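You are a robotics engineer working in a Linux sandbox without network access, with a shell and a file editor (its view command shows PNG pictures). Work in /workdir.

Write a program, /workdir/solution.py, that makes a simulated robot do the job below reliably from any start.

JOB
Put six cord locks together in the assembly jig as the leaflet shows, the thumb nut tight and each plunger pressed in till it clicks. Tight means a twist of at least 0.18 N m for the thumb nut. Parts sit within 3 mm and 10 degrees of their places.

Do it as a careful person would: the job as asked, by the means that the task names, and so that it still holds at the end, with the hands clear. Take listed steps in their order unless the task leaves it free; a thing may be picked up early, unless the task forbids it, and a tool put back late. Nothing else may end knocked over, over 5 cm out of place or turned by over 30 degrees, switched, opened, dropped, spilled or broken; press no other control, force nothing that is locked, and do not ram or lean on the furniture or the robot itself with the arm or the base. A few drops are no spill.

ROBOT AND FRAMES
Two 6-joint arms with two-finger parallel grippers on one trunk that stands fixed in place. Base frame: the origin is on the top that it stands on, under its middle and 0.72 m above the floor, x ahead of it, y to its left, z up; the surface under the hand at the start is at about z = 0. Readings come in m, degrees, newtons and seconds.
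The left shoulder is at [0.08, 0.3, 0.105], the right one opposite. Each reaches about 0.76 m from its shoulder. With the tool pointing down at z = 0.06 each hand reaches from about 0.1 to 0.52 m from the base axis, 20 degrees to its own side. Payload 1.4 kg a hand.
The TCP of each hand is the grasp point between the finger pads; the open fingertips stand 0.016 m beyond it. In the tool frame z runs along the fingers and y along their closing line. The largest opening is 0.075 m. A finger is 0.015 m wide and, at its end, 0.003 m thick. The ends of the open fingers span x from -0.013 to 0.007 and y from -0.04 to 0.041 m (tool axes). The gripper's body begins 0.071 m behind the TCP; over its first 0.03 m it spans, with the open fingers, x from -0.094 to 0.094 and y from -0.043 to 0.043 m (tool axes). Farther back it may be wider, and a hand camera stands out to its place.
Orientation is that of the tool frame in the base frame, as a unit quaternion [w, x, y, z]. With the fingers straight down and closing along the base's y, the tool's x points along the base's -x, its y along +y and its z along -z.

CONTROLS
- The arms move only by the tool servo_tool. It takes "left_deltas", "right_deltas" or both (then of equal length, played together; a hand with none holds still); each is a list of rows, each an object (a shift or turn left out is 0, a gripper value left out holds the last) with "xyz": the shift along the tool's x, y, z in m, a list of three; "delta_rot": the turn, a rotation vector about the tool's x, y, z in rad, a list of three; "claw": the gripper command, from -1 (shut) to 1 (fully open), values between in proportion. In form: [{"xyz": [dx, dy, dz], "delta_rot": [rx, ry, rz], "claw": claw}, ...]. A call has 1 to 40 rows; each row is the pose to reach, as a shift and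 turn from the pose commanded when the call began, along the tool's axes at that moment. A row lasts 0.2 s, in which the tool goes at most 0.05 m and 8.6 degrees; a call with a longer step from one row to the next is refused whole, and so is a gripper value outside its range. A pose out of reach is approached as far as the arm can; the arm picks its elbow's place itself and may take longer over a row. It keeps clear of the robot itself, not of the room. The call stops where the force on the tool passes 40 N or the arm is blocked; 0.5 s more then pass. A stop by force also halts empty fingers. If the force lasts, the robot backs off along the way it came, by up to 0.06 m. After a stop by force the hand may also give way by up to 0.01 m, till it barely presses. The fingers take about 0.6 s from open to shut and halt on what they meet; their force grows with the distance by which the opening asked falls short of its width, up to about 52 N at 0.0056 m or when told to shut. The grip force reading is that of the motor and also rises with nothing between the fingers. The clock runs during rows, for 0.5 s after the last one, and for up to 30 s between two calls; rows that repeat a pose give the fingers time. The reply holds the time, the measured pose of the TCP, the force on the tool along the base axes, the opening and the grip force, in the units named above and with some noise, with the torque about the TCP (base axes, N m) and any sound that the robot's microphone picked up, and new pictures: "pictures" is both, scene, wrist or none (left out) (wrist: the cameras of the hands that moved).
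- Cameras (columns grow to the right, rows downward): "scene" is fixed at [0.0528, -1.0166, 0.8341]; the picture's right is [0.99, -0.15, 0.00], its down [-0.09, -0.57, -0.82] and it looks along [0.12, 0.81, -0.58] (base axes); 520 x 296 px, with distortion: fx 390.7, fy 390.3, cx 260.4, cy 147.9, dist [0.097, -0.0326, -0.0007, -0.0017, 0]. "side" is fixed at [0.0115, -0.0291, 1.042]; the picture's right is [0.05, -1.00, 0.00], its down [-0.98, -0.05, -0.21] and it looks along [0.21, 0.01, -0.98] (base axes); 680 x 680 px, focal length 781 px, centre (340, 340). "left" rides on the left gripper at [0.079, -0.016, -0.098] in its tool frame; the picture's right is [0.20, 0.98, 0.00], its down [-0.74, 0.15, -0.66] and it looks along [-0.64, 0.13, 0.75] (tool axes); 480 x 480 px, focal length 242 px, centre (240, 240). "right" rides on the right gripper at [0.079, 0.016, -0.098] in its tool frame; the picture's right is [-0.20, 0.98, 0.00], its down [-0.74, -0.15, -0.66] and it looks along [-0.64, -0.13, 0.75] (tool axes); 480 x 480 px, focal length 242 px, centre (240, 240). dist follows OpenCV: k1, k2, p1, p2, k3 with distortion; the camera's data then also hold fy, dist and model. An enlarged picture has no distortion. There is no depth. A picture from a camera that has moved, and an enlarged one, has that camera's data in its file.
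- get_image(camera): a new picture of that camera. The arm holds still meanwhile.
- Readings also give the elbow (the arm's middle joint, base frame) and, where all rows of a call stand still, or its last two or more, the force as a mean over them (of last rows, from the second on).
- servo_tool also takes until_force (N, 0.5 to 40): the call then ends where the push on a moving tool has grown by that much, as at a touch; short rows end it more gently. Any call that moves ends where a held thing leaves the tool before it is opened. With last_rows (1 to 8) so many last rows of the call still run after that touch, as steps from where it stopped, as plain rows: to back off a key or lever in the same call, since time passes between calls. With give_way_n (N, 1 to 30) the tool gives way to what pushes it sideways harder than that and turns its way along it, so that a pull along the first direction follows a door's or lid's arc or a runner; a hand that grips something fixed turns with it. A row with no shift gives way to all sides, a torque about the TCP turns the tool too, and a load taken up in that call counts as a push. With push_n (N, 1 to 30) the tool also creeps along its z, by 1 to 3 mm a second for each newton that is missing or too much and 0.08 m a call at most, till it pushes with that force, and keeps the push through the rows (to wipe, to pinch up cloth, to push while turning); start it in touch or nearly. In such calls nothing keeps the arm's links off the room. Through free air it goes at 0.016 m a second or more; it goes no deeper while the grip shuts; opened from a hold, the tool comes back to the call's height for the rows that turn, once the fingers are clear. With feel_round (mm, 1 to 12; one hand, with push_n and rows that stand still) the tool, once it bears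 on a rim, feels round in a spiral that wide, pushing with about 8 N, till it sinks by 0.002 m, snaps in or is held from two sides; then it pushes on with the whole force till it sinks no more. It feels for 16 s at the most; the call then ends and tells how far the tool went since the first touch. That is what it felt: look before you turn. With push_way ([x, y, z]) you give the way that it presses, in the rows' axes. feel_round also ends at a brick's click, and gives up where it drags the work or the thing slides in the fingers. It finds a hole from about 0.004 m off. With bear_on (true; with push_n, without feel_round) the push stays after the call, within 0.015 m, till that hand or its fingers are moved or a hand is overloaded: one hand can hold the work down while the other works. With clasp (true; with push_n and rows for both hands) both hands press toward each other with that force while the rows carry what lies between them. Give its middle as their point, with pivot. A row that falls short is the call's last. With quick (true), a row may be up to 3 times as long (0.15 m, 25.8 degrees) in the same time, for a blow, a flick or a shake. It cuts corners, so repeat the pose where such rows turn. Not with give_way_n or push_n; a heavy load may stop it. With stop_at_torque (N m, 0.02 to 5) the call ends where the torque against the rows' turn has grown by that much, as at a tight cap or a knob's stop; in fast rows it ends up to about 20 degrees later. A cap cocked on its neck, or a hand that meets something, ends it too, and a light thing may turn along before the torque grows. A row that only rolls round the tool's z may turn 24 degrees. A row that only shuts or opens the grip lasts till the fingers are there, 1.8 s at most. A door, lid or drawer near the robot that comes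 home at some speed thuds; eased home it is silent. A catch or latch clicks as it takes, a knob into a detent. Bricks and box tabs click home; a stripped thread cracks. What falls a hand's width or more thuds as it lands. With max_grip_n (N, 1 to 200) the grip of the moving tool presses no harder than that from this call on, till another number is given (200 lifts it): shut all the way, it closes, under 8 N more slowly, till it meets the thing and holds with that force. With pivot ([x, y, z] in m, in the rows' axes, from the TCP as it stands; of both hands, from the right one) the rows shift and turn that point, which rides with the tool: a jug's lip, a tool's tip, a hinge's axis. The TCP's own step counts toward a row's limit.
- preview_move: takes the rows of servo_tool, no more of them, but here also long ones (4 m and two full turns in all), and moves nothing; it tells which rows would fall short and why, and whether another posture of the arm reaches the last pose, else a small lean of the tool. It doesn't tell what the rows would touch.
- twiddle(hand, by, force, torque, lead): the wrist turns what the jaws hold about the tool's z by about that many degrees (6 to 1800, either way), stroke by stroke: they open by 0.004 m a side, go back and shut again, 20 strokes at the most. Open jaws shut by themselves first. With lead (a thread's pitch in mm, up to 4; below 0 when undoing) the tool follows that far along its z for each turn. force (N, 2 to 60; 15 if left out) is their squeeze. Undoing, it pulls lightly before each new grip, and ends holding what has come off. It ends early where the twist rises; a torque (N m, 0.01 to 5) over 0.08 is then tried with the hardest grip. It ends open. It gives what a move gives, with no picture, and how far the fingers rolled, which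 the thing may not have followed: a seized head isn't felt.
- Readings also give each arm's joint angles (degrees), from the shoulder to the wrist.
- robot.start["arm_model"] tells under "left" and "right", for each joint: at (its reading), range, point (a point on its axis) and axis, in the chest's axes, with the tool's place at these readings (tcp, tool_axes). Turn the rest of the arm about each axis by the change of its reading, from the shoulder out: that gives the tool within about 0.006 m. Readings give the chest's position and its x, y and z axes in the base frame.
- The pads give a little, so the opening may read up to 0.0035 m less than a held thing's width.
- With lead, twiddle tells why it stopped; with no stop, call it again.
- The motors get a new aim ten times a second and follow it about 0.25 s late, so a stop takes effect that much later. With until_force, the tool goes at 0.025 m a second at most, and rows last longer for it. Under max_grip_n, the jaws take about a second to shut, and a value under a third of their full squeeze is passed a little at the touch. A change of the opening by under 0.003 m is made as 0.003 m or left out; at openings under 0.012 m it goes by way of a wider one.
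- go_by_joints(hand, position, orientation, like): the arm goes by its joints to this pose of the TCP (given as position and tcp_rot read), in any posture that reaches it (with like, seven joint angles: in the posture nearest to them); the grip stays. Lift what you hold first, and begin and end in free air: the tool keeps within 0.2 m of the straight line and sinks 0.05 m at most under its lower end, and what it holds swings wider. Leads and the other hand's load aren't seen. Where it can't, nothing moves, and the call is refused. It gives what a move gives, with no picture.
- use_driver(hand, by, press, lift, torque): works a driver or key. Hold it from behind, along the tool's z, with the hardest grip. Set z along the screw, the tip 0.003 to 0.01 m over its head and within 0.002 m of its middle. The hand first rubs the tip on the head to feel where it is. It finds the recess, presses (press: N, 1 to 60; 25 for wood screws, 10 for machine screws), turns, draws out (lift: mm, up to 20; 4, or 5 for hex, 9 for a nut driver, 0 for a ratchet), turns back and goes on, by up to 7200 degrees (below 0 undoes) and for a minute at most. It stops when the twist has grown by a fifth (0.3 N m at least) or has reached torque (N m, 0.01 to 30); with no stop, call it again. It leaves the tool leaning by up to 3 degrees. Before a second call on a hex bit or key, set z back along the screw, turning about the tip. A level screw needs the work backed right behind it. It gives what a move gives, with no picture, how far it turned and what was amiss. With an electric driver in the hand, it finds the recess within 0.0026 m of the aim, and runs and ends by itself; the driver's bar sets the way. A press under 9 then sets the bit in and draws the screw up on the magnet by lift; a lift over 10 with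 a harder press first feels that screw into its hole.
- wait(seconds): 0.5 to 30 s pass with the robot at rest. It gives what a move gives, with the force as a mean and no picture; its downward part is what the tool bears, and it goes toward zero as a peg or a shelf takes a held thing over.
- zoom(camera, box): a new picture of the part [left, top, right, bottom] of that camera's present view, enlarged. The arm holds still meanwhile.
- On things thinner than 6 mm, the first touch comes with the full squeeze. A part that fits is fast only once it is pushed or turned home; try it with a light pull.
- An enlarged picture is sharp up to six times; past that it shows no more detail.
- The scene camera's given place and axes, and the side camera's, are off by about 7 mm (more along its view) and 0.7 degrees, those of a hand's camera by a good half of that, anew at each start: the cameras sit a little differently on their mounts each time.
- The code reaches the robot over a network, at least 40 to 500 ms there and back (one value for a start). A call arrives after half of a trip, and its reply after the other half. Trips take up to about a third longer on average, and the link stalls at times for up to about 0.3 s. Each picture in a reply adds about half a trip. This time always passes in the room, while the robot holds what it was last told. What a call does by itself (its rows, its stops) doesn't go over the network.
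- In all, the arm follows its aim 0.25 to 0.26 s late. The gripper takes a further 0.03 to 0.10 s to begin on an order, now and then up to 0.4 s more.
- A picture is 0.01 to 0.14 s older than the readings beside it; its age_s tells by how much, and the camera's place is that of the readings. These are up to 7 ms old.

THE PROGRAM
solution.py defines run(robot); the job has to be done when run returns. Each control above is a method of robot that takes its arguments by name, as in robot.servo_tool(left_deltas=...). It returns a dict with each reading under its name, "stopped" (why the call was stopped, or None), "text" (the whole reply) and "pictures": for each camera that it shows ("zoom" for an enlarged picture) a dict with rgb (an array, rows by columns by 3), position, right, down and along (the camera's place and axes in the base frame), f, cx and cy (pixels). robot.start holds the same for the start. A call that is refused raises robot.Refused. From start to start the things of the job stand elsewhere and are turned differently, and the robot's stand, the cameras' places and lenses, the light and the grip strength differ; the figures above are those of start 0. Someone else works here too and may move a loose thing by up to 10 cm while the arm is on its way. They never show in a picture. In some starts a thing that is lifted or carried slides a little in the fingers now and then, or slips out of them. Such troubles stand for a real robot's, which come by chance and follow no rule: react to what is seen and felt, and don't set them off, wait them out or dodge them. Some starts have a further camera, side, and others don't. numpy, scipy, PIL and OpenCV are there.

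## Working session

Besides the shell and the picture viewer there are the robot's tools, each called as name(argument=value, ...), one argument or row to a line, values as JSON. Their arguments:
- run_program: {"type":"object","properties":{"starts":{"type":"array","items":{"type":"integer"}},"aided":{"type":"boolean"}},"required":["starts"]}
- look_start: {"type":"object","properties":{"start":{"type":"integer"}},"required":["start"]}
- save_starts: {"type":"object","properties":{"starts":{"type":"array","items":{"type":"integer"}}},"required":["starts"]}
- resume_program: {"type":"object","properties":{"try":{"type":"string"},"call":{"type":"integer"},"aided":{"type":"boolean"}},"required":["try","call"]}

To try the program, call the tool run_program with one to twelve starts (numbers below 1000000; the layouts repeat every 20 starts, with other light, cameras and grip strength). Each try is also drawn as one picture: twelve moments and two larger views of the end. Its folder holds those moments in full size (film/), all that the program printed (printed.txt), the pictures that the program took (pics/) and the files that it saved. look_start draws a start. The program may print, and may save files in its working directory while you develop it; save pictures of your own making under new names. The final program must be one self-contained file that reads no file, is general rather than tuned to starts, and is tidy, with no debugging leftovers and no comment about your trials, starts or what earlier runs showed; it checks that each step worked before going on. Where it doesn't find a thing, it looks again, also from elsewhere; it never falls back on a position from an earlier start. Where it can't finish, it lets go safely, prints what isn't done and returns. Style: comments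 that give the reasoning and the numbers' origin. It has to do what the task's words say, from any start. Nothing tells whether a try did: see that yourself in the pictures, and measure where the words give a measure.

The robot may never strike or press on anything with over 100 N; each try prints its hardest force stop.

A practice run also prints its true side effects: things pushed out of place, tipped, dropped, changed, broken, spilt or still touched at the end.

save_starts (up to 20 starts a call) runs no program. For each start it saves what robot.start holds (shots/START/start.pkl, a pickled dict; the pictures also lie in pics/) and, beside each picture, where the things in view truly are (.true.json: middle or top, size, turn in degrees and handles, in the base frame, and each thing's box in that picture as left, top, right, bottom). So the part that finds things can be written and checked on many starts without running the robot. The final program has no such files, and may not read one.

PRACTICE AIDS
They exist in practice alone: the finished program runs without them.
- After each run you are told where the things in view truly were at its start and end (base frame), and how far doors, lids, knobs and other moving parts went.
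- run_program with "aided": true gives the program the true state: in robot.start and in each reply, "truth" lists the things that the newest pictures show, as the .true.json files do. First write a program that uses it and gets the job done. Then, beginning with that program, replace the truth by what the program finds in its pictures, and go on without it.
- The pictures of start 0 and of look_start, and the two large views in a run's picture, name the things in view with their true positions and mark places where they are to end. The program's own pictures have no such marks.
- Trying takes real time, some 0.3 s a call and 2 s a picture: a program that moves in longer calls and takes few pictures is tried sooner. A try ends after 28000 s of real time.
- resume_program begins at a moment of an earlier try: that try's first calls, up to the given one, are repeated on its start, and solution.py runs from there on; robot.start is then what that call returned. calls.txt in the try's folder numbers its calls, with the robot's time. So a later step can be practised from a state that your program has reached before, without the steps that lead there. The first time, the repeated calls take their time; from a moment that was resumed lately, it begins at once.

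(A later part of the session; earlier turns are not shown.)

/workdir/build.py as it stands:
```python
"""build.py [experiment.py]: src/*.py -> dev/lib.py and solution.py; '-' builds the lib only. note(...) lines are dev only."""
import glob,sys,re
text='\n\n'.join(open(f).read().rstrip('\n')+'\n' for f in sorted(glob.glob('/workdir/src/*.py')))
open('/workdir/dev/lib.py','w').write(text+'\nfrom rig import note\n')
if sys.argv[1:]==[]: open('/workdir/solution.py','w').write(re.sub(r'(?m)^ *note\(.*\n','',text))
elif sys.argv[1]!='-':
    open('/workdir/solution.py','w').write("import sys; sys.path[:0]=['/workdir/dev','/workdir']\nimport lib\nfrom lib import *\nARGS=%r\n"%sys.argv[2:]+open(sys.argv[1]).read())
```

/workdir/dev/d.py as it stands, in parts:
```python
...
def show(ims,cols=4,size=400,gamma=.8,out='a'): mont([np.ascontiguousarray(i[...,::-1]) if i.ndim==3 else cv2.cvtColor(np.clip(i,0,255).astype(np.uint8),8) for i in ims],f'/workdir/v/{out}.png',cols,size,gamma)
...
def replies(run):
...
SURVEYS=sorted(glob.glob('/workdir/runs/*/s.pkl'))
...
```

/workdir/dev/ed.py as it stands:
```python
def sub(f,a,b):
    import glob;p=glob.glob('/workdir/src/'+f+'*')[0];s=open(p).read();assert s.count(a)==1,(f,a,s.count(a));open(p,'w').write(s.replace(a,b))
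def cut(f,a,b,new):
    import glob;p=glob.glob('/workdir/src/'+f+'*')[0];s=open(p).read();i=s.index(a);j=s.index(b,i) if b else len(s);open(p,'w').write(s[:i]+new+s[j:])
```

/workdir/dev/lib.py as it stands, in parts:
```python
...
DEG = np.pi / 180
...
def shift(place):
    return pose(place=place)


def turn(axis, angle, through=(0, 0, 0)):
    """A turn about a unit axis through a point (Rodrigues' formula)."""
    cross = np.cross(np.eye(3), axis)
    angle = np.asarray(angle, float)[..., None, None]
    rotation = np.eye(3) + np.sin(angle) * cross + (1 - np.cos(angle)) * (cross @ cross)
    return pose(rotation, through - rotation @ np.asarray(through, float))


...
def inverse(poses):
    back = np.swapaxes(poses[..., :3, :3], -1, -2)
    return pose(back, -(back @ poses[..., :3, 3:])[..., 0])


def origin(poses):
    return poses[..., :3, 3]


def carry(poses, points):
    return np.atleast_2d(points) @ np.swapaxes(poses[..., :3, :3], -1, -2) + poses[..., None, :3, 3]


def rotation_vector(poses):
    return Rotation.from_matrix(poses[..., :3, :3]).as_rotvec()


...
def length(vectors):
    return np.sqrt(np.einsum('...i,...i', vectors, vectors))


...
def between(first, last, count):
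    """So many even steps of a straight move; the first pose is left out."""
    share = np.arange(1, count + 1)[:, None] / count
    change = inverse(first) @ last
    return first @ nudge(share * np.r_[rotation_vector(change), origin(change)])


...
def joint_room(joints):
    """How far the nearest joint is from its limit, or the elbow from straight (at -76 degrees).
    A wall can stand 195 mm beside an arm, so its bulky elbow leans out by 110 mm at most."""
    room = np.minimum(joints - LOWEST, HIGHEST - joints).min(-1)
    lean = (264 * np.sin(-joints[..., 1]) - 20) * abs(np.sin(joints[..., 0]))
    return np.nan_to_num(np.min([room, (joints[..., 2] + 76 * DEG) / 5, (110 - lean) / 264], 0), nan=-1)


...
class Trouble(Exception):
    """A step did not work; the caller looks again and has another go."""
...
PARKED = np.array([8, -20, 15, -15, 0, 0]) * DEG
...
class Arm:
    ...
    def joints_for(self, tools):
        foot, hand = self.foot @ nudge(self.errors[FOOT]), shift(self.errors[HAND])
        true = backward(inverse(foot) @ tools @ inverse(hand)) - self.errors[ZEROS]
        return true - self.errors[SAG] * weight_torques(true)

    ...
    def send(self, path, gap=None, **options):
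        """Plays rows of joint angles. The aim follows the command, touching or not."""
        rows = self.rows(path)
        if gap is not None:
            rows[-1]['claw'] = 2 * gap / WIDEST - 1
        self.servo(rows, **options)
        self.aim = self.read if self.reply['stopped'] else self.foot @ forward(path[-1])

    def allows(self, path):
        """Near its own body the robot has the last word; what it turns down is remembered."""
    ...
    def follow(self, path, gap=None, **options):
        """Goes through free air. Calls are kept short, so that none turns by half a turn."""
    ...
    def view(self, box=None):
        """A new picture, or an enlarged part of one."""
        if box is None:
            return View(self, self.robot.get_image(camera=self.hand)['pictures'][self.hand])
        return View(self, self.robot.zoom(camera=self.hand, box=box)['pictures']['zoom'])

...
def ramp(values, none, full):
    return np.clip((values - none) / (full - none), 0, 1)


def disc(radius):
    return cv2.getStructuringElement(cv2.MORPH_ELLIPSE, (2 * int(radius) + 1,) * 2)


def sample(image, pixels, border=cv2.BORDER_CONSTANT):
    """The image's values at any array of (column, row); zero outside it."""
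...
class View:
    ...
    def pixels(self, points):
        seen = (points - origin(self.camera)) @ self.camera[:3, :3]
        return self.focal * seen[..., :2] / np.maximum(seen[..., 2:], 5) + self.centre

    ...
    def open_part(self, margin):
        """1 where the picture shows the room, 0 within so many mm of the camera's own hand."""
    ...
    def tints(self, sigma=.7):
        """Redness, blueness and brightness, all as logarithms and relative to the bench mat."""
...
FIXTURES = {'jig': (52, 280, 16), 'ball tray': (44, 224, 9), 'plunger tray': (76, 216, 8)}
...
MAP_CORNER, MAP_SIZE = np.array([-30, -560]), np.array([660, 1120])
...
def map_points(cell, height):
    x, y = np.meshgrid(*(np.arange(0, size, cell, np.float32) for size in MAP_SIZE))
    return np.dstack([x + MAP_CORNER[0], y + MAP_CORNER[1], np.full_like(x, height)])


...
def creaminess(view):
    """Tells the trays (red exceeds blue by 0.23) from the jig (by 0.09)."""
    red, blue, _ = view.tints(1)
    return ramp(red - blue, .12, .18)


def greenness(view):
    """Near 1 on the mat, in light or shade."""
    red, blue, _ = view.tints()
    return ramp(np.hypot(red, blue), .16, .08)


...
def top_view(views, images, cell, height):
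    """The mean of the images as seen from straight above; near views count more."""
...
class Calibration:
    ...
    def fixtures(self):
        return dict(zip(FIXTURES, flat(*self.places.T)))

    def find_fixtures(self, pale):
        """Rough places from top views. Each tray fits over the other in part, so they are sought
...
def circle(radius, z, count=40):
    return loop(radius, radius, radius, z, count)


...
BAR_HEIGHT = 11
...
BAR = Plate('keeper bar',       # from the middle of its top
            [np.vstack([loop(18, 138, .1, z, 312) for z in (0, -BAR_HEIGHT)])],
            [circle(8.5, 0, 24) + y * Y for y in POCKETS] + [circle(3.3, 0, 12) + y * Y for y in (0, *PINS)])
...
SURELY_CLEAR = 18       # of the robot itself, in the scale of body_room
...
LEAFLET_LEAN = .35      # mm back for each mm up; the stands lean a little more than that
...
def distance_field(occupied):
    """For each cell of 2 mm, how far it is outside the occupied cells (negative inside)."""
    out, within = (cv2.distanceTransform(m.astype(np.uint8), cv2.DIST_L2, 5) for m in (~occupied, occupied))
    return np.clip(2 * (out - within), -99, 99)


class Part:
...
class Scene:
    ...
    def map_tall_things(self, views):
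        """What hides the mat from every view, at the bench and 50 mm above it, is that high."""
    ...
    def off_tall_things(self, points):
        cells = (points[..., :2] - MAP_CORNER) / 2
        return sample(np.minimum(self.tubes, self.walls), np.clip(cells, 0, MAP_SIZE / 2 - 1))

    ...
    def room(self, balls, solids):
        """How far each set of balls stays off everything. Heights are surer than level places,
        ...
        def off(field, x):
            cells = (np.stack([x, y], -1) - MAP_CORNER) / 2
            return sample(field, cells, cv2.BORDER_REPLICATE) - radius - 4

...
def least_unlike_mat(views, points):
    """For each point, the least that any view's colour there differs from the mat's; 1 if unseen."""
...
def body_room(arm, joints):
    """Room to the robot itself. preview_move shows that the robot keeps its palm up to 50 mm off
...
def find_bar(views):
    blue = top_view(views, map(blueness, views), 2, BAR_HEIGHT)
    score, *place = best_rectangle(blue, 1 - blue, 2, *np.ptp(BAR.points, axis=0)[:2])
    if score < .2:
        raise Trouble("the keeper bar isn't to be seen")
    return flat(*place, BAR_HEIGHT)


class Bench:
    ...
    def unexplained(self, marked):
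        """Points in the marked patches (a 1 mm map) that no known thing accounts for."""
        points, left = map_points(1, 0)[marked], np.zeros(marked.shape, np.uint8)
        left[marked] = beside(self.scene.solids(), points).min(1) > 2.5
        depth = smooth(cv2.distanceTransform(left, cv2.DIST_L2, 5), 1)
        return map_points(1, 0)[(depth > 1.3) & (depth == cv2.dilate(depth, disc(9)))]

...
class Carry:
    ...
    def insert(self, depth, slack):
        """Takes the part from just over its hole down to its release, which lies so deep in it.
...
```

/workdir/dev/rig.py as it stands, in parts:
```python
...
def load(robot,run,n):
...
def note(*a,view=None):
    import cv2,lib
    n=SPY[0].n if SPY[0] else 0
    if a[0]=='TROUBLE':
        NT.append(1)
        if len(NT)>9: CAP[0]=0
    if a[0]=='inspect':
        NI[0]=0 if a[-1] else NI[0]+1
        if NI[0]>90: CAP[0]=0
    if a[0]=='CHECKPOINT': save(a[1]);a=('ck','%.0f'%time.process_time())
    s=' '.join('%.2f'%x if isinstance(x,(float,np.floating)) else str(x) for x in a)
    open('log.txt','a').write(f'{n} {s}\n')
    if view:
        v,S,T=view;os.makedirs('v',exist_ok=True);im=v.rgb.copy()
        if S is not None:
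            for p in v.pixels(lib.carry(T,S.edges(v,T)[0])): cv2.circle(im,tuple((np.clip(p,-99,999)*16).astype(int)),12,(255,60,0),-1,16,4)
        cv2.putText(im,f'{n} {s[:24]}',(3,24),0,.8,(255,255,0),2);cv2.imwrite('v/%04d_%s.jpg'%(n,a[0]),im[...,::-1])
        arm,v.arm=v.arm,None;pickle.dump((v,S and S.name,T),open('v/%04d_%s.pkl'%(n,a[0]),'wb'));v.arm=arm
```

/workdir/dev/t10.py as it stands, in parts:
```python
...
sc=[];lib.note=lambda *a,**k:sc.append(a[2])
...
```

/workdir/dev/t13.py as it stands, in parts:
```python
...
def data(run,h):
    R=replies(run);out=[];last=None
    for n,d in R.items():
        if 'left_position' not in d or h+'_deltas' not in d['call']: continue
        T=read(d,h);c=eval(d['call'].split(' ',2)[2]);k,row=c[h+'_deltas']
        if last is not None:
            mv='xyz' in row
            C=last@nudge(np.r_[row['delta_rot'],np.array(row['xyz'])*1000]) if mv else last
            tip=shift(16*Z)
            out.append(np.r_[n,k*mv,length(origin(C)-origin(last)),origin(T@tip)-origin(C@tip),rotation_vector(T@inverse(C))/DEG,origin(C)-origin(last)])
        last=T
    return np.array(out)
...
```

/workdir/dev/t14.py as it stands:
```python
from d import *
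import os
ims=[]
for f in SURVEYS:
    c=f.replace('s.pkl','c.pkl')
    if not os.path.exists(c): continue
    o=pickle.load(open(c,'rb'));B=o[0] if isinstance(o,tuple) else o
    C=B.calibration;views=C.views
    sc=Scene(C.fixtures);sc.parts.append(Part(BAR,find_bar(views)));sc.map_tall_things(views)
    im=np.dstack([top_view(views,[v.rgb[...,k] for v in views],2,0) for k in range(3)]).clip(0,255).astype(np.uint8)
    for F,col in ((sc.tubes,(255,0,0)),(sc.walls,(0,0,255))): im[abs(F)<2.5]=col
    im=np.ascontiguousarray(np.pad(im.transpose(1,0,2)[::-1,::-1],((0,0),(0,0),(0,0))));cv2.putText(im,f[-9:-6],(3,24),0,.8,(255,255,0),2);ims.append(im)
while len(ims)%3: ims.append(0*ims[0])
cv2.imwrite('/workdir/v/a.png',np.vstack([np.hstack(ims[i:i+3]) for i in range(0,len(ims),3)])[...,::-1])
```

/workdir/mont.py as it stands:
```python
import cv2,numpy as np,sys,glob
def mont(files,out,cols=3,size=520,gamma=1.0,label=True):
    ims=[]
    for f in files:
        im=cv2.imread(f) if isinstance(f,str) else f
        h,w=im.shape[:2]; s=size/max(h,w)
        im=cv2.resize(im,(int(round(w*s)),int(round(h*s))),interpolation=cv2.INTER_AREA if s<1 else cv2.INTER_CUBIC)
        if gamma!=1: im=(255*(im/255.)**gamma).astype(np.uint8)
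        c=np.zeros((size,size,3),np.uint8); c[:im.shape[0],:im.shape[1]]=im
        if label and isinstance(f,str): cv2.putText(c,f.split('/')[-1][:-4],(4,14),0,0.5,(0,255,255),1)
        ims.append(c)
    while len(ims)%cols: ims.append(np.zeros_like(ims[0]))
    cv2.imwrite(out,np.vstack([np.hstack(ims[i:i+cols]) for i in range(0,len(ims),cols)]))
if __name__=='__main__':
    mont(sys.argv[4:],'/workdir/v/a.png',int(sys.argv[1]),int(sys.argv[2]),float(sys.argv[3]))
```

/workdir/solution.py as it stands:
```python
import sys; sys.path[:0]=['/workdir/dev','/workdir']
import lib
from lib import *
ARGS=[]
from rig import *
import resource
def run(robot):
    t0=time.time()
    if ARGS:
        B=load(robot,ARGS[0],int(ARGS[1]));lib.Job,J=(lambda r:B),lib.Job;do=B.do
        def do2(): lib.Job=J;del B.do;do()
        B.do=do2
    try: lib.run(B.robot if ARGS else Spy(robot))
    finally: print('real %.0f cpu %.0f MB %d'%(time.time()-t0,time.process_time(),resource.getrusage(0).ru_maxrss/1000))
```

View /workdir/v/a.png

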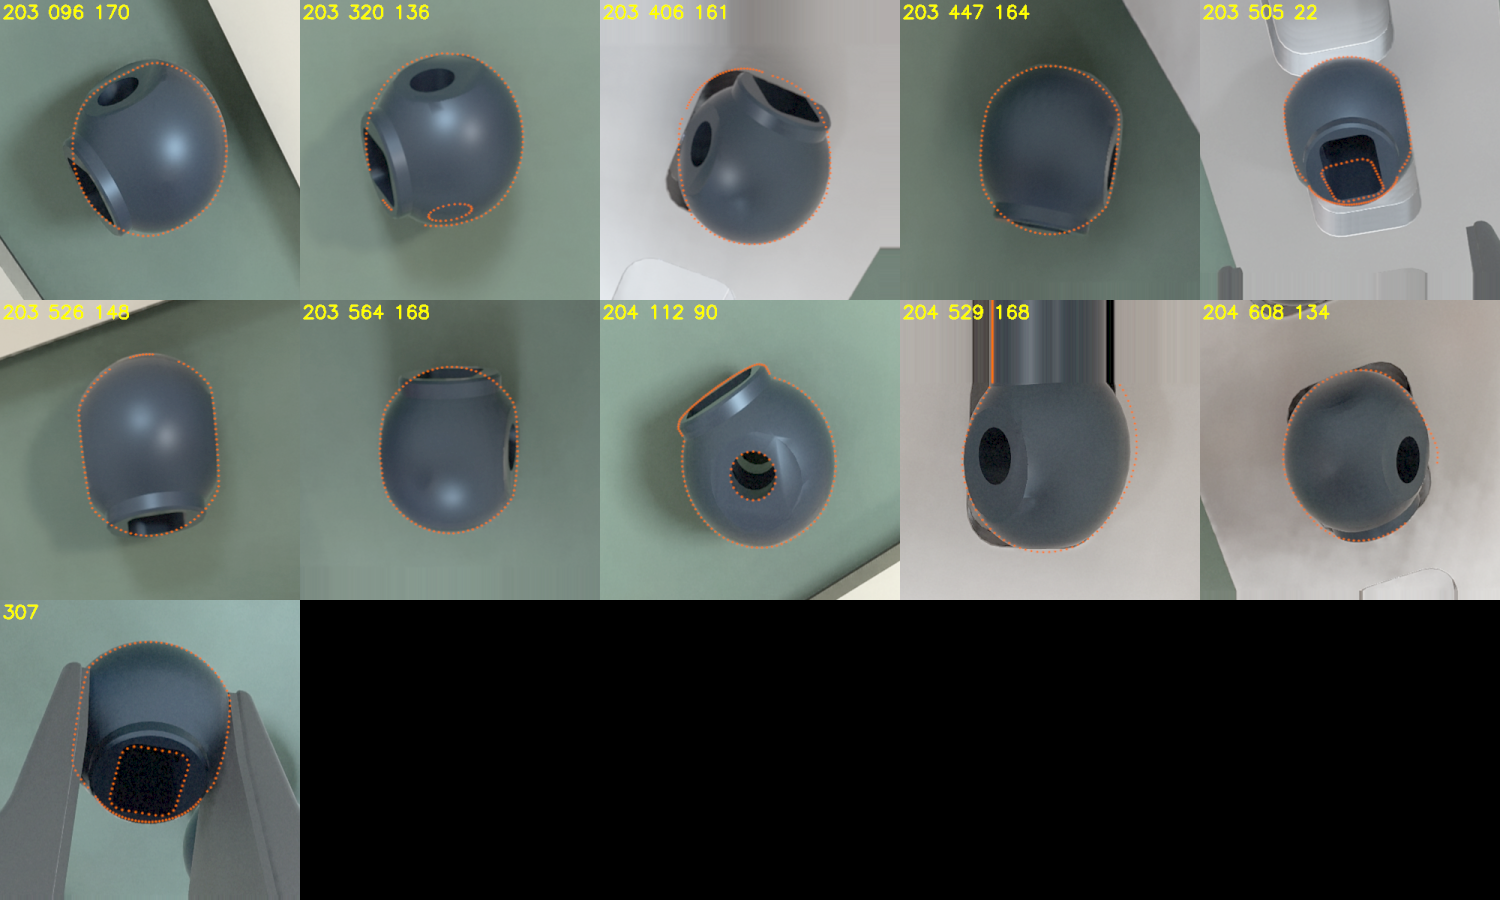

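```bash
cd /workdir && python3 - <<'E'
import sys; sys.path.insert(0,'dev')
from d import *
R=replies('031_start202')
for n in list(range(128,146))+list(range(197,204))+list(range(233,238)):
    d=R[n]
    if 'left_position' in d: print(n,d['call'][15:36],d['left_position']*1000,d['left_joint angles'],d['left_elbow']*1000,d['left_contact_force'],d['right_position']*1000)
    else: print(n,d['call'][:30],d['extra'][0][:150] if 'preview' in d['call'] else '')
E
awk '$1>124 && $1<146 || $1>195 && $1<205 || $1>232 && $1<240' runs/031_start202/log.txt | cut -c1-100; ls runs/031_start202/film; grep -h "^134 \|^199 \|^235 " runs/031_start202/replies.txt | grep -o "clock: [0-9.]*"
```

```text
128 128 zoom {'camera': 'right', ' 
129 129 zoom {'camera': 'right', ' 
130 130 preview_move {'right_delta every row is in reach
131 {'right_deltas': (12, [267.8 328.8 193.1] [ -7.8 -20.2   0.  105.2  74.7  90.2   0.6] [-10.  290.1 353.1] [-0.6 -1.1 -1.3] [330.5 -91.3 165.9]
132 {'right_deltas': (11, [267.8 328.8 193.1] [ -7.8 -20.2   0.  105.2  74.7  90.2   0.6] [-10.  290.1 353.1] [-0.5 -0.7 -1.9] [ 268.  -329.5  195.3]
133 133 preview_move {'left_deltas every row is in reach
134 {'left_deltas': (12,  [145.3 455.3 152.4] [-61.8 -23.    0.  115.7  73.9  90.6   4.8] [ 21.  227.1 348.2] [-1.6 -2.8 -0.9] [ 268.2 -329.3  195.3]
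135 135 preview_move {'left_deltas every row is in reach
136 {'left_deltas': (16,  [141.  453.4 152. ] [-63.  -23.4   0.  116.   74.5  90.4   4.8] [ 22.  225.1 347. ] [ 2.4 -3.7  1. ] [ 268.2 -329.3  195.3]
137 137 preview_move {'left_deltas every row is in reach
138 {'left_deltas': (13,  [136.9 452.7 151. ] [-63.9 -23.7   0.  116.4  74.7  90.7   5. ] [ 22.  223.  347.1] [ 1.8 -1.7  0.7] [ 268.3 -329.2  195.3]
139 {'left_deltas': (16,  [128.9 458.7 149.9] [-69.3 -26.6   0.  118.5  72.2  90.2  11.6] [ 24.9 207.8 341. ] [ 0.9 -0.6  1. ] [ 268.3 -329.1  195.3]
140 {'left_deltas': (11,  [131.4 457.  149.4] [-68.4 -26.2   0.  118.4  72.6  90.3  12.3] [ 24.  210.1 341.9] [3.4 0.6 2.5] [ 268.3 -329.2  195.3]
141 {'left_deltas': (14,  [133.8 455.1 149.1] [-67.4 -25.9   0.  118.2  73.   90.5  13.1] [ 22.9 211.9 342.9] [0.9 1.7 0.5] [ 268.3 -329.2  195.3]
142 {'left_deltas': (14,  [267.  329.8 192.8] [ -8.1 -20.1   0.  105.2  74.9  90.2   0.2] [-10.1 290.1 352.9] [ 0.3  0.9 -0.7] [ 268.3 -329.2  195.3]
143 {'right_deltas': (15, [267.  329.8 192.8] [ -8.1 -20.1   0.  105.2  74.9  90.1   0.2] [-10.1 290.1 352.9] [-0.3  0.5 -0.8] [278.2  -0.5  73.8]
144 144 zoom {'camera': 'right', ' 
145 {'right_deltas': (10, [267.  329.7 192.8] [ -8.1 -20.1   0.  105.2  74.9  90.1   0.2] [-10.1 290.1 352.9] [-0.8  0.5 -0.7] [386.9  21.4  69.6]
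197 {'left_deltas': (5, { [585.9 299.7  87.5] [-6.3 28.1  0.  88.5 29.4 85.1 91. ] [203.1 316.  337.9] [-4.6 -1.   0.1] [ 269.8 -329.1  192.9]
198 198 zoom {'camera': 'left', 'b 
199 {'left_deltas': (10,  [532.4 439.  128.3] [-25.8  31.6   0.   69.6  60.4  76.7  95.8] [202.1 369.1 330.1] [ 9.7 -2.7  2.8] [ 269.9 -329.   192.9]
200 {'left_deltas': (16,  [517.1 440.5 124.7] [-26.3  30.2   0.   71.4  61.   78.5  88.7] [197.  368.2 333. ] [ 2.8 -6.9  0.2] [ 269.9 -328.9  192.9]
201 {'left_deltas': (17,  [505.9 442.6 121.7] [-26.6  29.    0.   73.1  60.8  79.8  82.9] [192. 366. 336.] [ 3.8 -7.7 -0.9] [ 269.8 -329.   192.9]
202 {'left_deltas': (17,  [266.8 332.9 192.5] [ -9.2 -20.4   0.  105.5  74.5  89.7  -0.1] [-11.1 288.1 353. ] [ 0.3  0.4 -0.4] [ 269.8 -329.   192.9]
203 {'left_deltas': (13,  [185.7 411.4 141.3] [ -8.  -30.1   0.  128.   75.9 110.1 -59.8] [-51. 284. 333.] [1.2 0.5 1.3] [ 269.8 -329.1  192.9]
233 {'right_deltas': (8,  [268.1 329.7 194. ] [ -8.2 -19.8   0.  104.7  75.1  89.9   0.2] [ -9. 290. 353.] [ 2.   1.5 -0.3] [ 407.  -290.   121.8]
234 {'right_deltas': (16, [268.1 329.7 194. ] [ -8.2 -19.8   0.  104.7  75.1  90.    0.2] [ -9. 290. 353.] [ 0.7  0.6 -1. ] [ 267.5 -328.4  194.4]
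235 {'left_deltas': (14,  [233.4 457.6 180.1] [-47.4 -13.1   0.  103.3  72.8  83.8   3.7] [ 33.  271.1 362. ] [-0.6 -2.4 -1. ] [ 267.6 -328.2  194.3]
236 {'left_deltas': (10,  [269.3 334.4 189.4] [ -8.6 -19.7   0.  105.8  73.9  90.8  -0.4] [ -7.8 290.1 353.8] [-1.   0.2 -0.2] [ 267.5 -328.2  194.3]
237 {'right_deltas': (15, [269.3 334.5 189.4] [ -8.6 -19.7   0.  105.8  73.9  90.9  -0.4] [ -7.8 290.1 353.8] [1.  0.1 0.1] [386.5  21.2  69.2]
125 inspect [ 19. 258.   0.] 0.00 None
126 inspect [ 19. 248.   0.] 0.00 None
127 inspect [ 18. 291.   0.] 0.00 None
128 inspect [ 19. 278.   0.] 0.00 None
129 inspect [ 18. 268.   0.] 0.00 None
144 inspect [222.  18.   0.] 0.00 ('ball', array([221.32,  18.68,  10.2 ]), np.float64(0.0))
196 inspect [602. 272.   0.] 0.00 None
198 inspect [623. 275.   0.] 0.00 None
238 inspect [354.6   80.79   0.  ] 5 None
239 inspect [353.4  116.77   0.  ] 5 None
00_0s.png
01_39s.png
02_90s.png
03_139s.png
04_204s.png
05_324s.png
06_457s.png
07_700s.png
08_820s.png
09_961s.png
10_1187s.png
11_1370s.png
clock: 229.0
clock: 352.8
clock: 461.6
```

```bash
cd /workdir && ls runs/031_start202/pics | head -24 | tr '\n' ' '; python3 - <<'E'
import sys; sys.path.insert(0,'dev')
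from d import *
F=sorted(glob.glob('runs/031_start202/pics/*_left.png'))
ims=[cv2.imread(f)[...,::-1] for f in glob.glob('runs/031_start202/pics/000_s*.png')+F[1:8]]
show(ims,3,480)
E
```

```text
000_left.json 000_left.png 000_right.json 000_right.png 000_scene.json 000_scene.png 000_side.json 000_side.png 003_left.json 003_left.png 005_left.json 005_left.png 006_zoom.json 006_zoom.png 007_zoom.json 007_zoom.png 008_left.json 008_left.png 010_left.json 010_left.png 011_zoom.json 011_zoom.png 012_zoom.json 012_zoom.png 
```

View /workdir/v/a.png

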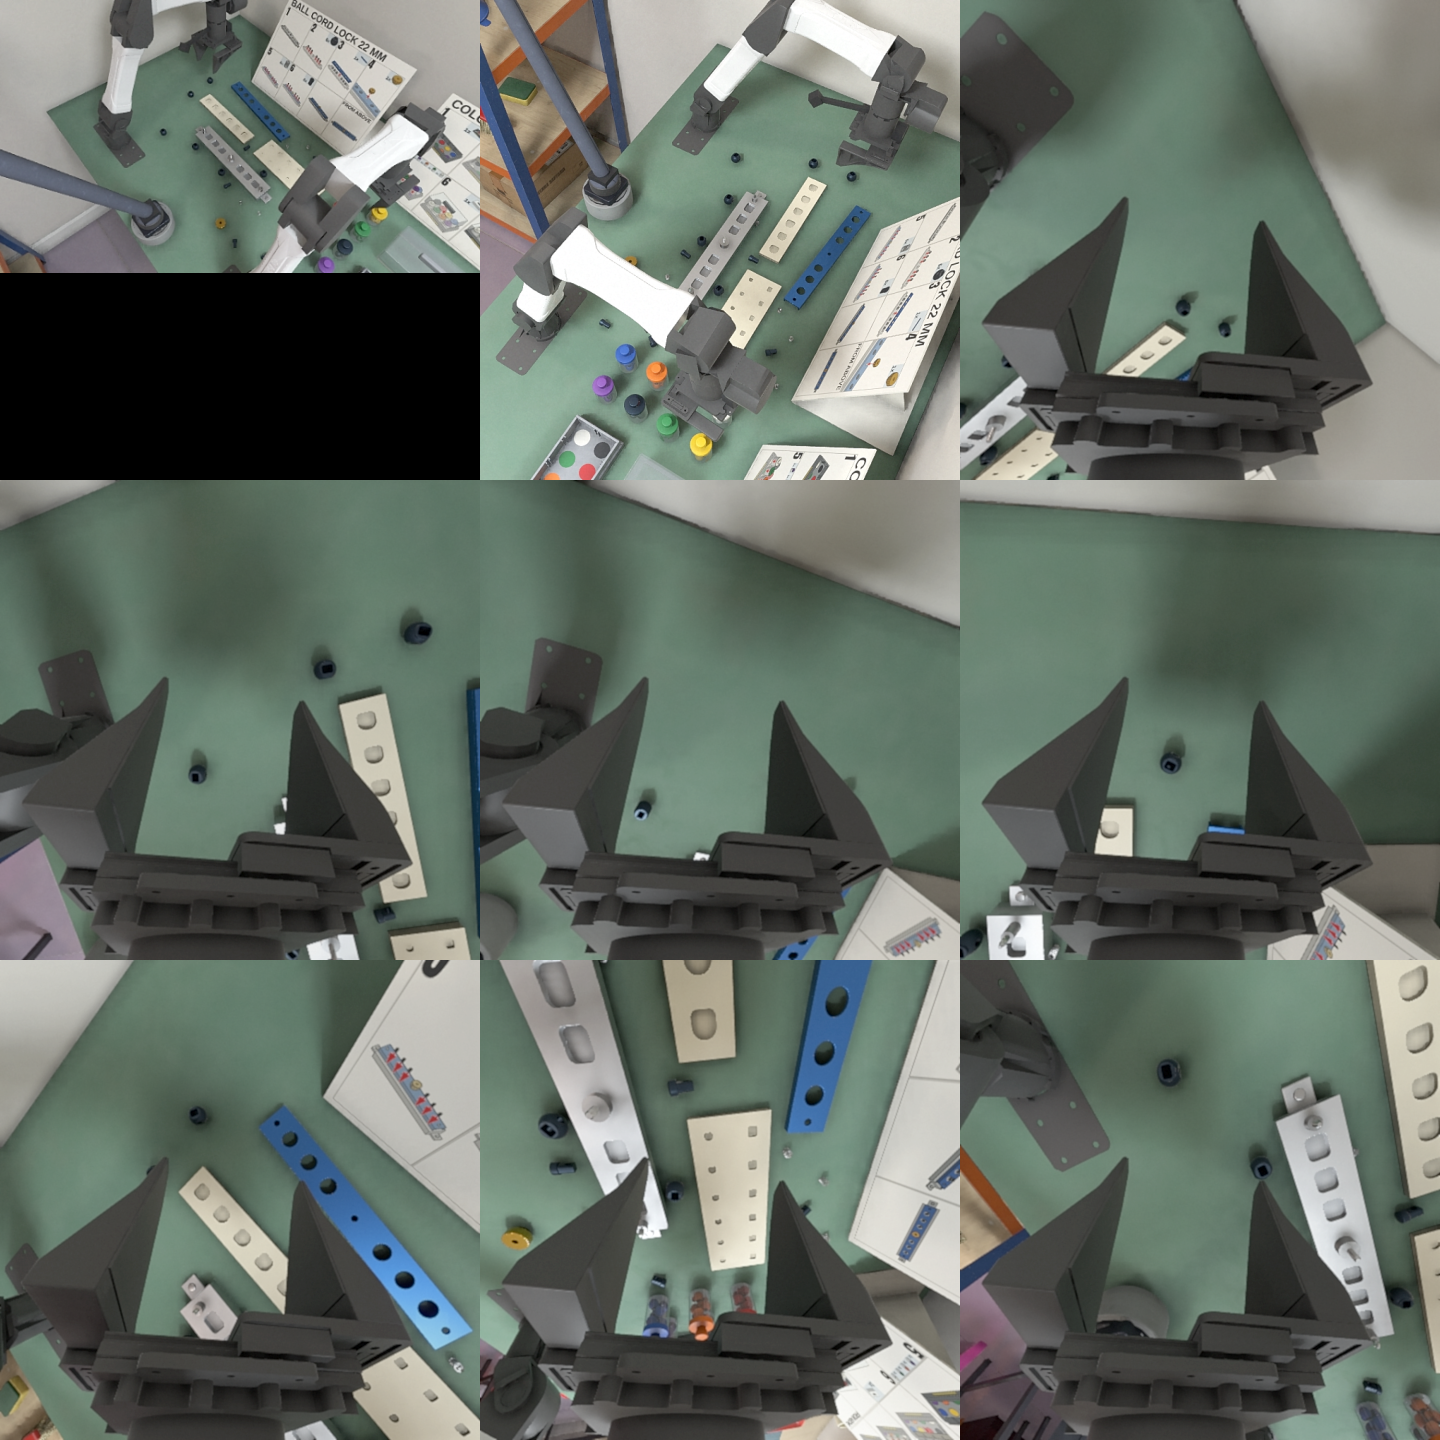

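```bash
cd /workdir/dev && cat > t15.py <<'E'
from d import *
import os,json
ims=[]
for f in SURVEYS:
    o=pickle.load(open(f.replace('s.pkl','c.pkl'),'rb'));B=o[0] if isinstance(o,tuple) else o
    C=B.calibration;views=C.views
    x,y=np.meshgrid(np.arange(100,451,50.),np.arange(400,800,2.))
    u=least_unlike_mat(views,np.dstack([x,y,0*x]))
    wall=cv2.morphologyEx((u>.1).astype(np.uint8),cv2.MORPH_OPEN,np.ones((21,1)))
    J=C.fixtures['jig'];xx,yy=np.meshgrid(np.arange(-35,36.),np.arange(-200,201.),indexing='ij');P=carry(J,np.dstack([xx,yy,0*xx+16]))
    G=[];tot=0;W=0;col=0
    for v in views:
        px=v.pixels(P);w=sample(v.open_part(3),px)*(250/length(P-origin(v.camera)))**4;tot=tot+w*sample(greenness(v),px);W=W+w;col=col+w[...,None]*sample(v.rgb,px)
    g=tot/W;prof=g[(abs(xx[:,0])>14)&(abs(xx[:,0])<24)].mean(0);d=np.gradient(gaussian_filter1d(prof,1));sc=d[280:]-d[:-280]
    print(f[-9:-6],y[wall.argmax(0),0],u[wall.argmax(0)+8,range(8)].round(1),'shift',sc.argmax()-60,'%.2f'%sc.max())
    im=np.hstack([col/W[...,None],np.dstack([g*255]*3)]).astype(np.uint8);im[:8,[60,340]]=(255,0,0);ims.append(im)
cv2.imwrite('/workdir/v/a.png',np.vstack([np.hstack(ims[i:i+2]) for i in range(0,len(ims),2)])[...,::-1])
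E
python3 t15.py; cat t10.py
```

```text
201 [596. 598. 598. 598. 596. 596. 598. 596.] [1.  1.  0.3 0.3 0.3 0.3 0.3 1. ] shift 0 0.32
202 [550. 552. 552. 554. 556. 558. 560. 558.] [0.3 0.3 0.3 0.3 0.3 0.3 0.3 0.3] shift 1 0.26
203 [546. 544. 542. 542. 540. 540. 540. 538.] [1.  0.3 0.3 0.3 0.3 0.3 0.3 0.3] shift -17 0.27
204 [562. 574. 638. 650. 648. 650. 624. 570.] [1.  1.  1.  0.3 0.3 0.3 1.  1. ] shift 14 0.22
206 [550. 572. 644. 642. 642. 644. 642. 568.] [1.  1.  1.  0.3 0.3 0.3 1.  1. ] shift 14 0.25
207 [544. 544. 540. 540. 538. 538. 536. 536.] [1.  0.3 0.3 0.3 0.3 0.3 0.3 0.3] shift -17 0.24
208 [526. 540. 540. 538. 536. 536. 534. 534.] [1.  1.  0.3 0.3 0.3 0.3 0.3 0.3] shift 17 0.23
209 [536. 556. 618. 642. 642. 642. 644. 572.] [1.  1.  1.  0.3 0.3 0.3 1.  1. ] shift 13 0.19
210 [562. 570. 600. 602. 606. 608. 606. 570.] [1.  1.  0.3 0.3 0.3 0.3 0.3 1. ] shift 0 0.26
211 [544. 544. 544. 544. 544. 544. 544. 540.] [0.3 0.3 0.3 0.3 0.3 0.3 0.3 0.3] shift 1 0.25
212 [500. 500. 500. 500. 500. 500. 500. 502.] [0.3 0.3 0.3 0.2 0.2 0.3 0.3 0.3] shift -1 0.25
213 [544. 544. 544. 546. 546. 548. 548. 550.] [1.  0.3 0.3 0.3 0.3 0.3 0.3 0.3] shift -17 0.26
import sys; sys.path.insert(0,'dev')
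from d import *
sc=[];lib.note=lambda *a,**k:sc.append(a[2])
for f in SURVEYS[int(sys.argv[1])::2]:
    B,C,tips=cal(f);sc.clear()
    try: m=C.fit()
    except Trouble as e: m=9
    cnt=np.zeros((2,3,4),int)
    for v in C.views:
        r=C.match_rims(v,paleness(v),2)
        for k,s in enumerate(FIXTURES.values()):
            q=r[r[:,0]==k];cnt[C.arms.index(v.arm),k]+=[(q[:,1]==s[0]/2).sum(),(q[:,1]==-s[0]/2).sum(),(q[:,2]==s[1]/2).sum(),(q[:,2]==-s[1]/2).sum()]
    bar=find_bar(C.views)
    print(f[-9:-6],*sc,'%.2f'%m,np.array([abs((a.errors-USUAL_ERRORS)/ERROR_SPREAD).max() for a in C.arms]),[int(abs((a.errors-USUAL_ERRORS)/ERROR_SPREAD).argmax()) for a in C.arms],origin(bar)[:2].round(),round(yaw_of(bar)/DEG))
    pickle.dump(B,open(f[:-5]+'c.pkl','wb'))
```

View /workdir/v/a.png

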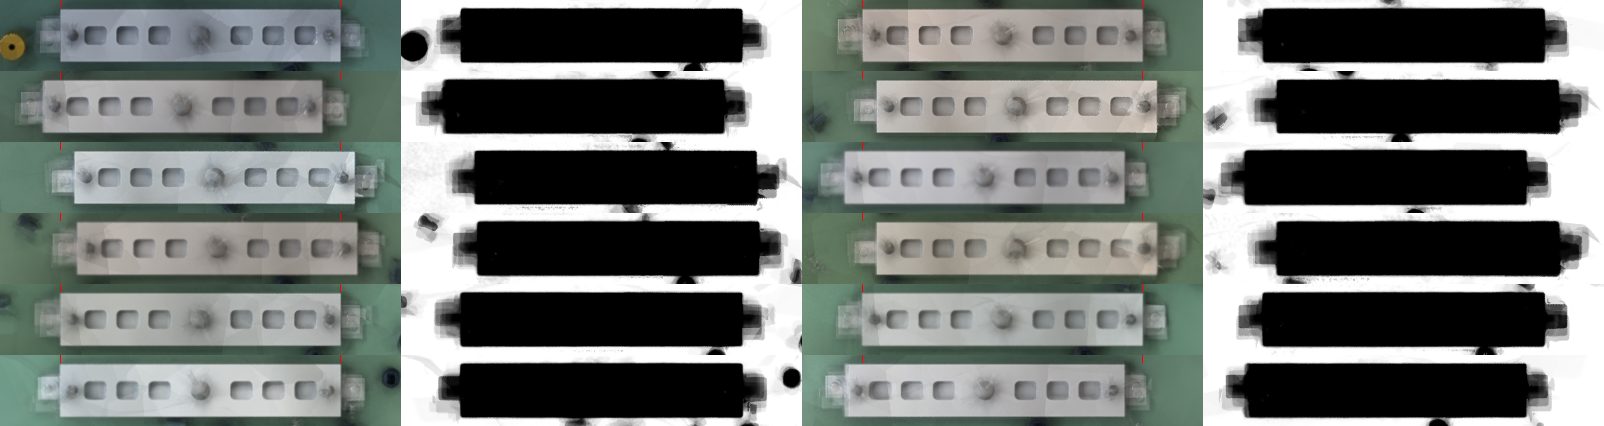

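```bash
cd /workdir && python3 - <<'E'
import sys; sys.path.insert(0,'dev')
from ed import sub,cut
sub('f_','''def top_view(views, images, cell, height):
    """The mean of the images as seen from straight above; near views count more."""
    points = map_points(cell, height)
''','''def top_view(views, images, points):
    """The mean of the images at these points; near views count more."""
''')
sub('f_',"""        views, points = self.views, map_points(4, 0)
        cream = top_view(views, (image * creaminess(view) for view, image in zip(views, pale)), 4, 10)
        grey = top_view(views, pale, 4, 10) - cream
        ground = top_view(views, map(greenness, views), 4, 5)
""","""        views, points = self.views, map_points(4, 10)
        cream = top_view(views, (image * creaminess(view) for view, image in zip(views, pale)), points)
        grey = top_view(views, pale, points) - cream
        ground = top_view(views, map(greenness, views), map_points(4, 5))
""")
sub('k_',"map(blueness, views), 2, BAR_HEIGHT)","map(blueness, views), map_points(2, BAR_HEIGHT))")
sub('f_',"""    def match_rims(self""",'''    def jig_slip(self):
        """How far the jig lies along itself from where it is taken to be. Its tabs can pass for
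        its ends, so this goes by where the mat begins beside them."""
        long = FIXTURES['jig'][1]
        x, y = np.meshgrid(np.r_[-23:-14, 15:24], np.arange(-200, 201))
        points = carry(self.fixtures['jig'], np.dstack([x, y, 0 * x + FIXTURES['jig'][2]]))
        slope = gaussian_filter1d(top_view(self.views, map(greenness, self.views), points).mean(1), 1, order=1)
        return (slope[long:] - slope[:-long]).argmax() + long / 2 - 200

    def match_rims(self''')
sub('f_',"""        for reach in reaches:
            matches =""","""        for reach in reaches:
            if reach == 5:
                self.places[0, :2] += self.fixtures['jig'][:2, 1] * self.jig_slip()
            matches =""")
cut('f_',"        reaches = (3, 2)","        for reach in reaches","        self.find_fixtures(pale)\n")
sub('f_',"for reach in reaches","for reach in (24, 16, 8, 5, 3, 2, 2)")
sub('f_',"if misfit > .3 or (per_side >= 6).sum() < 4 * len(FIXTURES):","if misfit > .3 or (per_side >= 6).sum() < 4 * len(FIXTURES) or abs(self.jig_slip()) > 2:")
sub('i_',"self.tubes = self.walls = None","self.tubes = self.walls = self.side_wall = None")
sub('i_',"""cv2.MORPH_CLOSE, disc(30)) > 0)
""","""cv2.MORPH_CLOSE, disc(30)) > 0)
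        # On the left the mat ends at a wall, which may run 3 degrees askew.
        x, y = np.meshgrid(np.arange(100, 451, 50.), np.arange(400, 900, 2.))
        beyond = (least_unlike_mat(views, np.dstack([x, y, 0 * x])) > .1).astype(np.uint8)
        self.side_wall = np.percentile(y[cv2.erode(beyond, np.ones((21, 1))).argmax(0), 0], 75) - 20 - 10
""")
sub('i_',"""        return sample(np.minimum(self.tubes, self.walls), np.clip(cells, 0, MAP_SIZE / 2 - 1))
""","""        mapped = sample(np.minimum(self.tubes, self.walls), cells, cv2.BORDER_REPLICATE)
        return np.minimum(mapped, self.side_wall - points[..., 1])
""")
sub('i_',"""        gaps = np.minimum(np.minimum(tubes, off(self.walls, x - LEAFLET_LEAN * z)),
                          6 * (low - radius / 6))
""","""        gaps = np.min([tubes, off(self.walls, x - LEAFLET_LEAN * z), self.side_wall - y - radius,
                       6 * (low - radius / 6)], 0)
""")
sub('i_',"""        self.walls = distance_field(walls)
""","""        self.walls = distance_field(np.logical_or.accumulate(walls, axis=1))
""")
sub('i_',"are the leaflets' stands and the wall.","are the leaflets' stands.")
sub('i_',"""        room[(room <= SURELY_CLEAR) & (abs(joints - refused).max(-1) < 12 * DEG)] = 0
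""","""        room[(room <= SURELY_CLEAR) & (abs(joints - refused).max(-1) < 12 * DEG)] = 0
    for bump in arm.bumps:
        room[abs(joints - bump)[..., :3].max(-1) < 4 * DEG] = 0
""")
sub('d_',"""        self.refused = []
""","""        self.refused, self.bumps = [], []   # postures that the robot turned down, or was stopped in
        self.lag = np.zeros(3)              # what the short moves since the last long one fell short by
""")
cut('d_',"    def follow(","    def close_in",'''    def follow(self, path, gap=None, **options):
        """Goes through free air. Calls are kept short, so that none turns by half a turn."""
        pieces = np.array_split(path, (len(path) + 19) // 20)
        self.lag = np.zeros(3)
        for piece in pieces:
            came = np.vstack([self.joints, piece])
            self.send(piece, **(dict(options, gap=gap) if piece is pieces[-1] else {}))
            missed, stopped = length(origin(self.aim) - origin(self.read)), self.reply['stopped']
            if stopped or missed > 12:
                self.bumps.append(self.joints)
                self.send(came[:max(abs(came - self.joints).max(1).argmin(), 1)][::-1], quick=False)
                raise Trouble(f"the {self.hand} arm was held up: {stopped}", 3)
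            self.aim = self.read

    def reach(self, tool, gap=None, step=12):
        """A short straight move. It goes by the difference from the reading, so that it also takes
        out what the soft joints have left undone. If that adds up, the hand is pressing on something."""
        change = inverse(self.tool) @ tool
        count = 1 + int(max(length(origin(change)) / step, length(rotation_vector(change)) / (6 * DEG)))
        path = self.joints_for(between(self.tool, tool, count))
        if joint_room(path).min() < -DEG or not self.allows(path):
            raise Trouble(f"the {self.hand} arm can't get there")
        self.send(path, gap)
        self.lag += origin(self.aim) - origin(self.read)
        self.aim = self.read
        note('lag', self.lag)
        if self.reply['stopped'] or length(self.lag) > 6:
            if not self.reply['stopped']:
                self.aim = shift(self.lag) @ self.read
            self.lag = np.zeros(3)
            raise Trouble(f'something is in the way of the {self.hand} hand')

''')
sub('d_',""", quick=False)""",")")
sub('d_',"""        parked = PARKED * self.mirror
        return body_room(self, joints[None])[0] > SURELY_CLEAR or self.allows(
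            np.vstack([np.linspace(self.joints, parked, 9)[1:], np.linspace(parked, joints, 25)[1:]]))
""","""        parked = PARKED * self.mirror
        way = np.vstack([np.linspace(self.joints, parked, 9)[1:], np.linspace(parked, joints, 25)[1:]])
        if body_room(self, joints[None])[0] > SURELY_CLEAR or self.allows(way):
            return True
        self.refused.append(joints)
        return False
""")
sub('k_',"""        self.calibration = Calibration(self.arms, views, fingertips)
""","""        note('SURVEY', self, views, fingertips)
        self.calibration = Calibration(self.arms, views, fingertips)
""")
E
sed -i "s/    if a\[0\]=='CHECKPOINT'/    if a[0]=='SURVEY':\n        R=[x.reply for x in a[1].arms]\n        for x in a[1].arms: x.reply=None\n        pickle.dump(a[1:],open('s.pkl','wb'))\n        for x,r in zip(a[1].arms,R): x.reply=r\n        return\n    if a[0]=='CHECKPOINT'/" dev/rig.py
sed -i 's/for v in views\],2,0)/for v in views],map_points(2,0))/' dev/t14.py
python3 build.py - && (python3 dev/t10.py 0 & python3 dev/t10.py 1; wait)
```

```text
202 [0.25 0.39 0.34] [584  79  72 446 314 135  54 179 335  54 123 195] 0.08 [2.14 2.15] [4, 4] [455. 130.] -4
204 [0.31 0.61 0.48] [457 164  55 349 159 111  42 106 393  84 109 274] 0.10 [1.17 1.84] [4, 20] [436. 252.] 0
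207 [0.27 0.67 0.38] [537 119  68 456 258 129  43 161 330  60 131 203] 0.07 [1.23 1.38] [14, 5] [438. 136.] -2
209 [0.29 0.65 0.53] [458 163  53 350 180  96  42 106 413  83  86 268] 0.10 [0.94 2.21] [7, 20] [440. 244.] 0
211 [0.35 0.5  0.36] [520  88  58 445 320 133  52 153 330  66 123 121] 0.07 [1.75 1.76] [4, 4] [420. 146.] 0
213 [0.29 0.64 0.32] [547  76  70 433 290 129  43 150 247  60 119 205] 0.10 [1.78 1.08] [14, 2] [436. 150.] 0
201 [0.24 0.36 0.44] [429 131  76 507 192 136  33 117 351  48 127 215] 0.07 [1.33 1.8 ] [1, 9] [371. 213.] -3
203 [0.26 0.49 0.41] [558 114  80 453 263 139  47 150 296  58 127 208] 0.09 [1.49 1.34] [2, 2] [446. 138.] -2
206 [0.28 0.6  0.47] [438 140  34 327 160  91  42  88 430  76  78 253] 0.09 [1.61 1.91] [14, 20] [455.  64.] 3
208 [0.3  0.57 0.4 ] [571 109  70 429 245 103  37 148 310  73 124 226] 0.08 [1.56 1.46] [8, 8] [440. 160.] -6
210 [0.25 0.41 0.39] [552 135 106 438 222  94  56 152 312  53  75 249] 0.10 [3.31 2.94] [14, 20] [477. 296.] 3
212 [0.27 0.57 0.5 ] [476  64 113 601 407 154  65 221 255  32 128 161] 0.08 [1.36 1.55] [16, 20] [392. 100.] 0
```

```bash
cd /workdir && python3 - <<'E'
import sys; sys.path.insert(0,'dev')
from ed import sub,cut
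sub('i_',"""        red, blue, _ = view.tints()
        likeness = np.maximum(1 - np.hypot(red, blue), .1) * view.open_part(3)
""","""        red, blue, light = view.tints()
        darkness = ramp(cv2.morphologyEx(light, cv2.MORPH_CLOSE, np.ones((41, 41))) - light, .5, 4)
        likeness = np.maximum(1 - np.hypot(red, blue) - darkness, .1) * view.open_part(3)
""")
sub('i_','''"""For each point, the least that any view's colour there differs from the mat's; 1 if unseen."""''','''"""For each point, the least that any view there differs from the mat, by its colour or by being
    far darker than a shadow; 1 if unseen."""''')
E
python3 build.py -; cd dev; cat > t16.py <<'E'
from d import *
ims=[]
for f in SURVEYS[int(sys.argv[1])::2]:
    B=pickle.load(open(f.replace('s.pkl','c.pkl'),'rb'));C=B.calibration;views=C.views
    sc=B.scene=Scene(C.fixtures);sc.parts.append(Part(BAR,find_bar(views)));sc.map_tall_things(views)
    P=map_points(1,4);u=least_unlike_mat(views,P)*(length(P)>58)*(P[...,0]>10);u[u>.95]=0;aside=sc.off_tall_things(P)
    im=np.dstack([np.clip(u*1200,0,255).astype(np.uint8)]*3);im[aside<3,2]=120
    n=[]
    for m,c,r in (((u>.085)&(aside>20),(0,255,0),14),((u>.07)&(aside>3),(255,0,0),18)):
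        S=B.unexplained(m);n.append(len(S))
        for p in S: cv2.circle(im,tuple((p[:2]-MAP_CORNER).astype(int)),r,c,2)
    im=cv2.resize(np.ascontiguousarray(im.transpose(1,0,2)[::-1,::-1]),None,fx=.5,fy=.5,interpolation=cv2.INTER_AREA);cv2.putText(im,f'{f[-9:-6]} {n} {sc.side_wall:.0f}',(3,24),0,.7,(255,255,0),2);ims.append(im)
cv2.imwrite('/workdir/v/%s.png'%'ab'[int(sys.argv[1])],np.vstack([np.hstack(ims[i:i+3]) for i in range(0,6,3)])[...,::-1])
E
(python3 t16.py 0 & python3 t16.py 1; wait); python3 -c "
import cv2,numpy as np;cv2.imwrite('../v/a.png',np.vstack([cv2.imread('../v/a.png'),cv2.imread('../v/b.png')]))"
```

```text
(no output)
```

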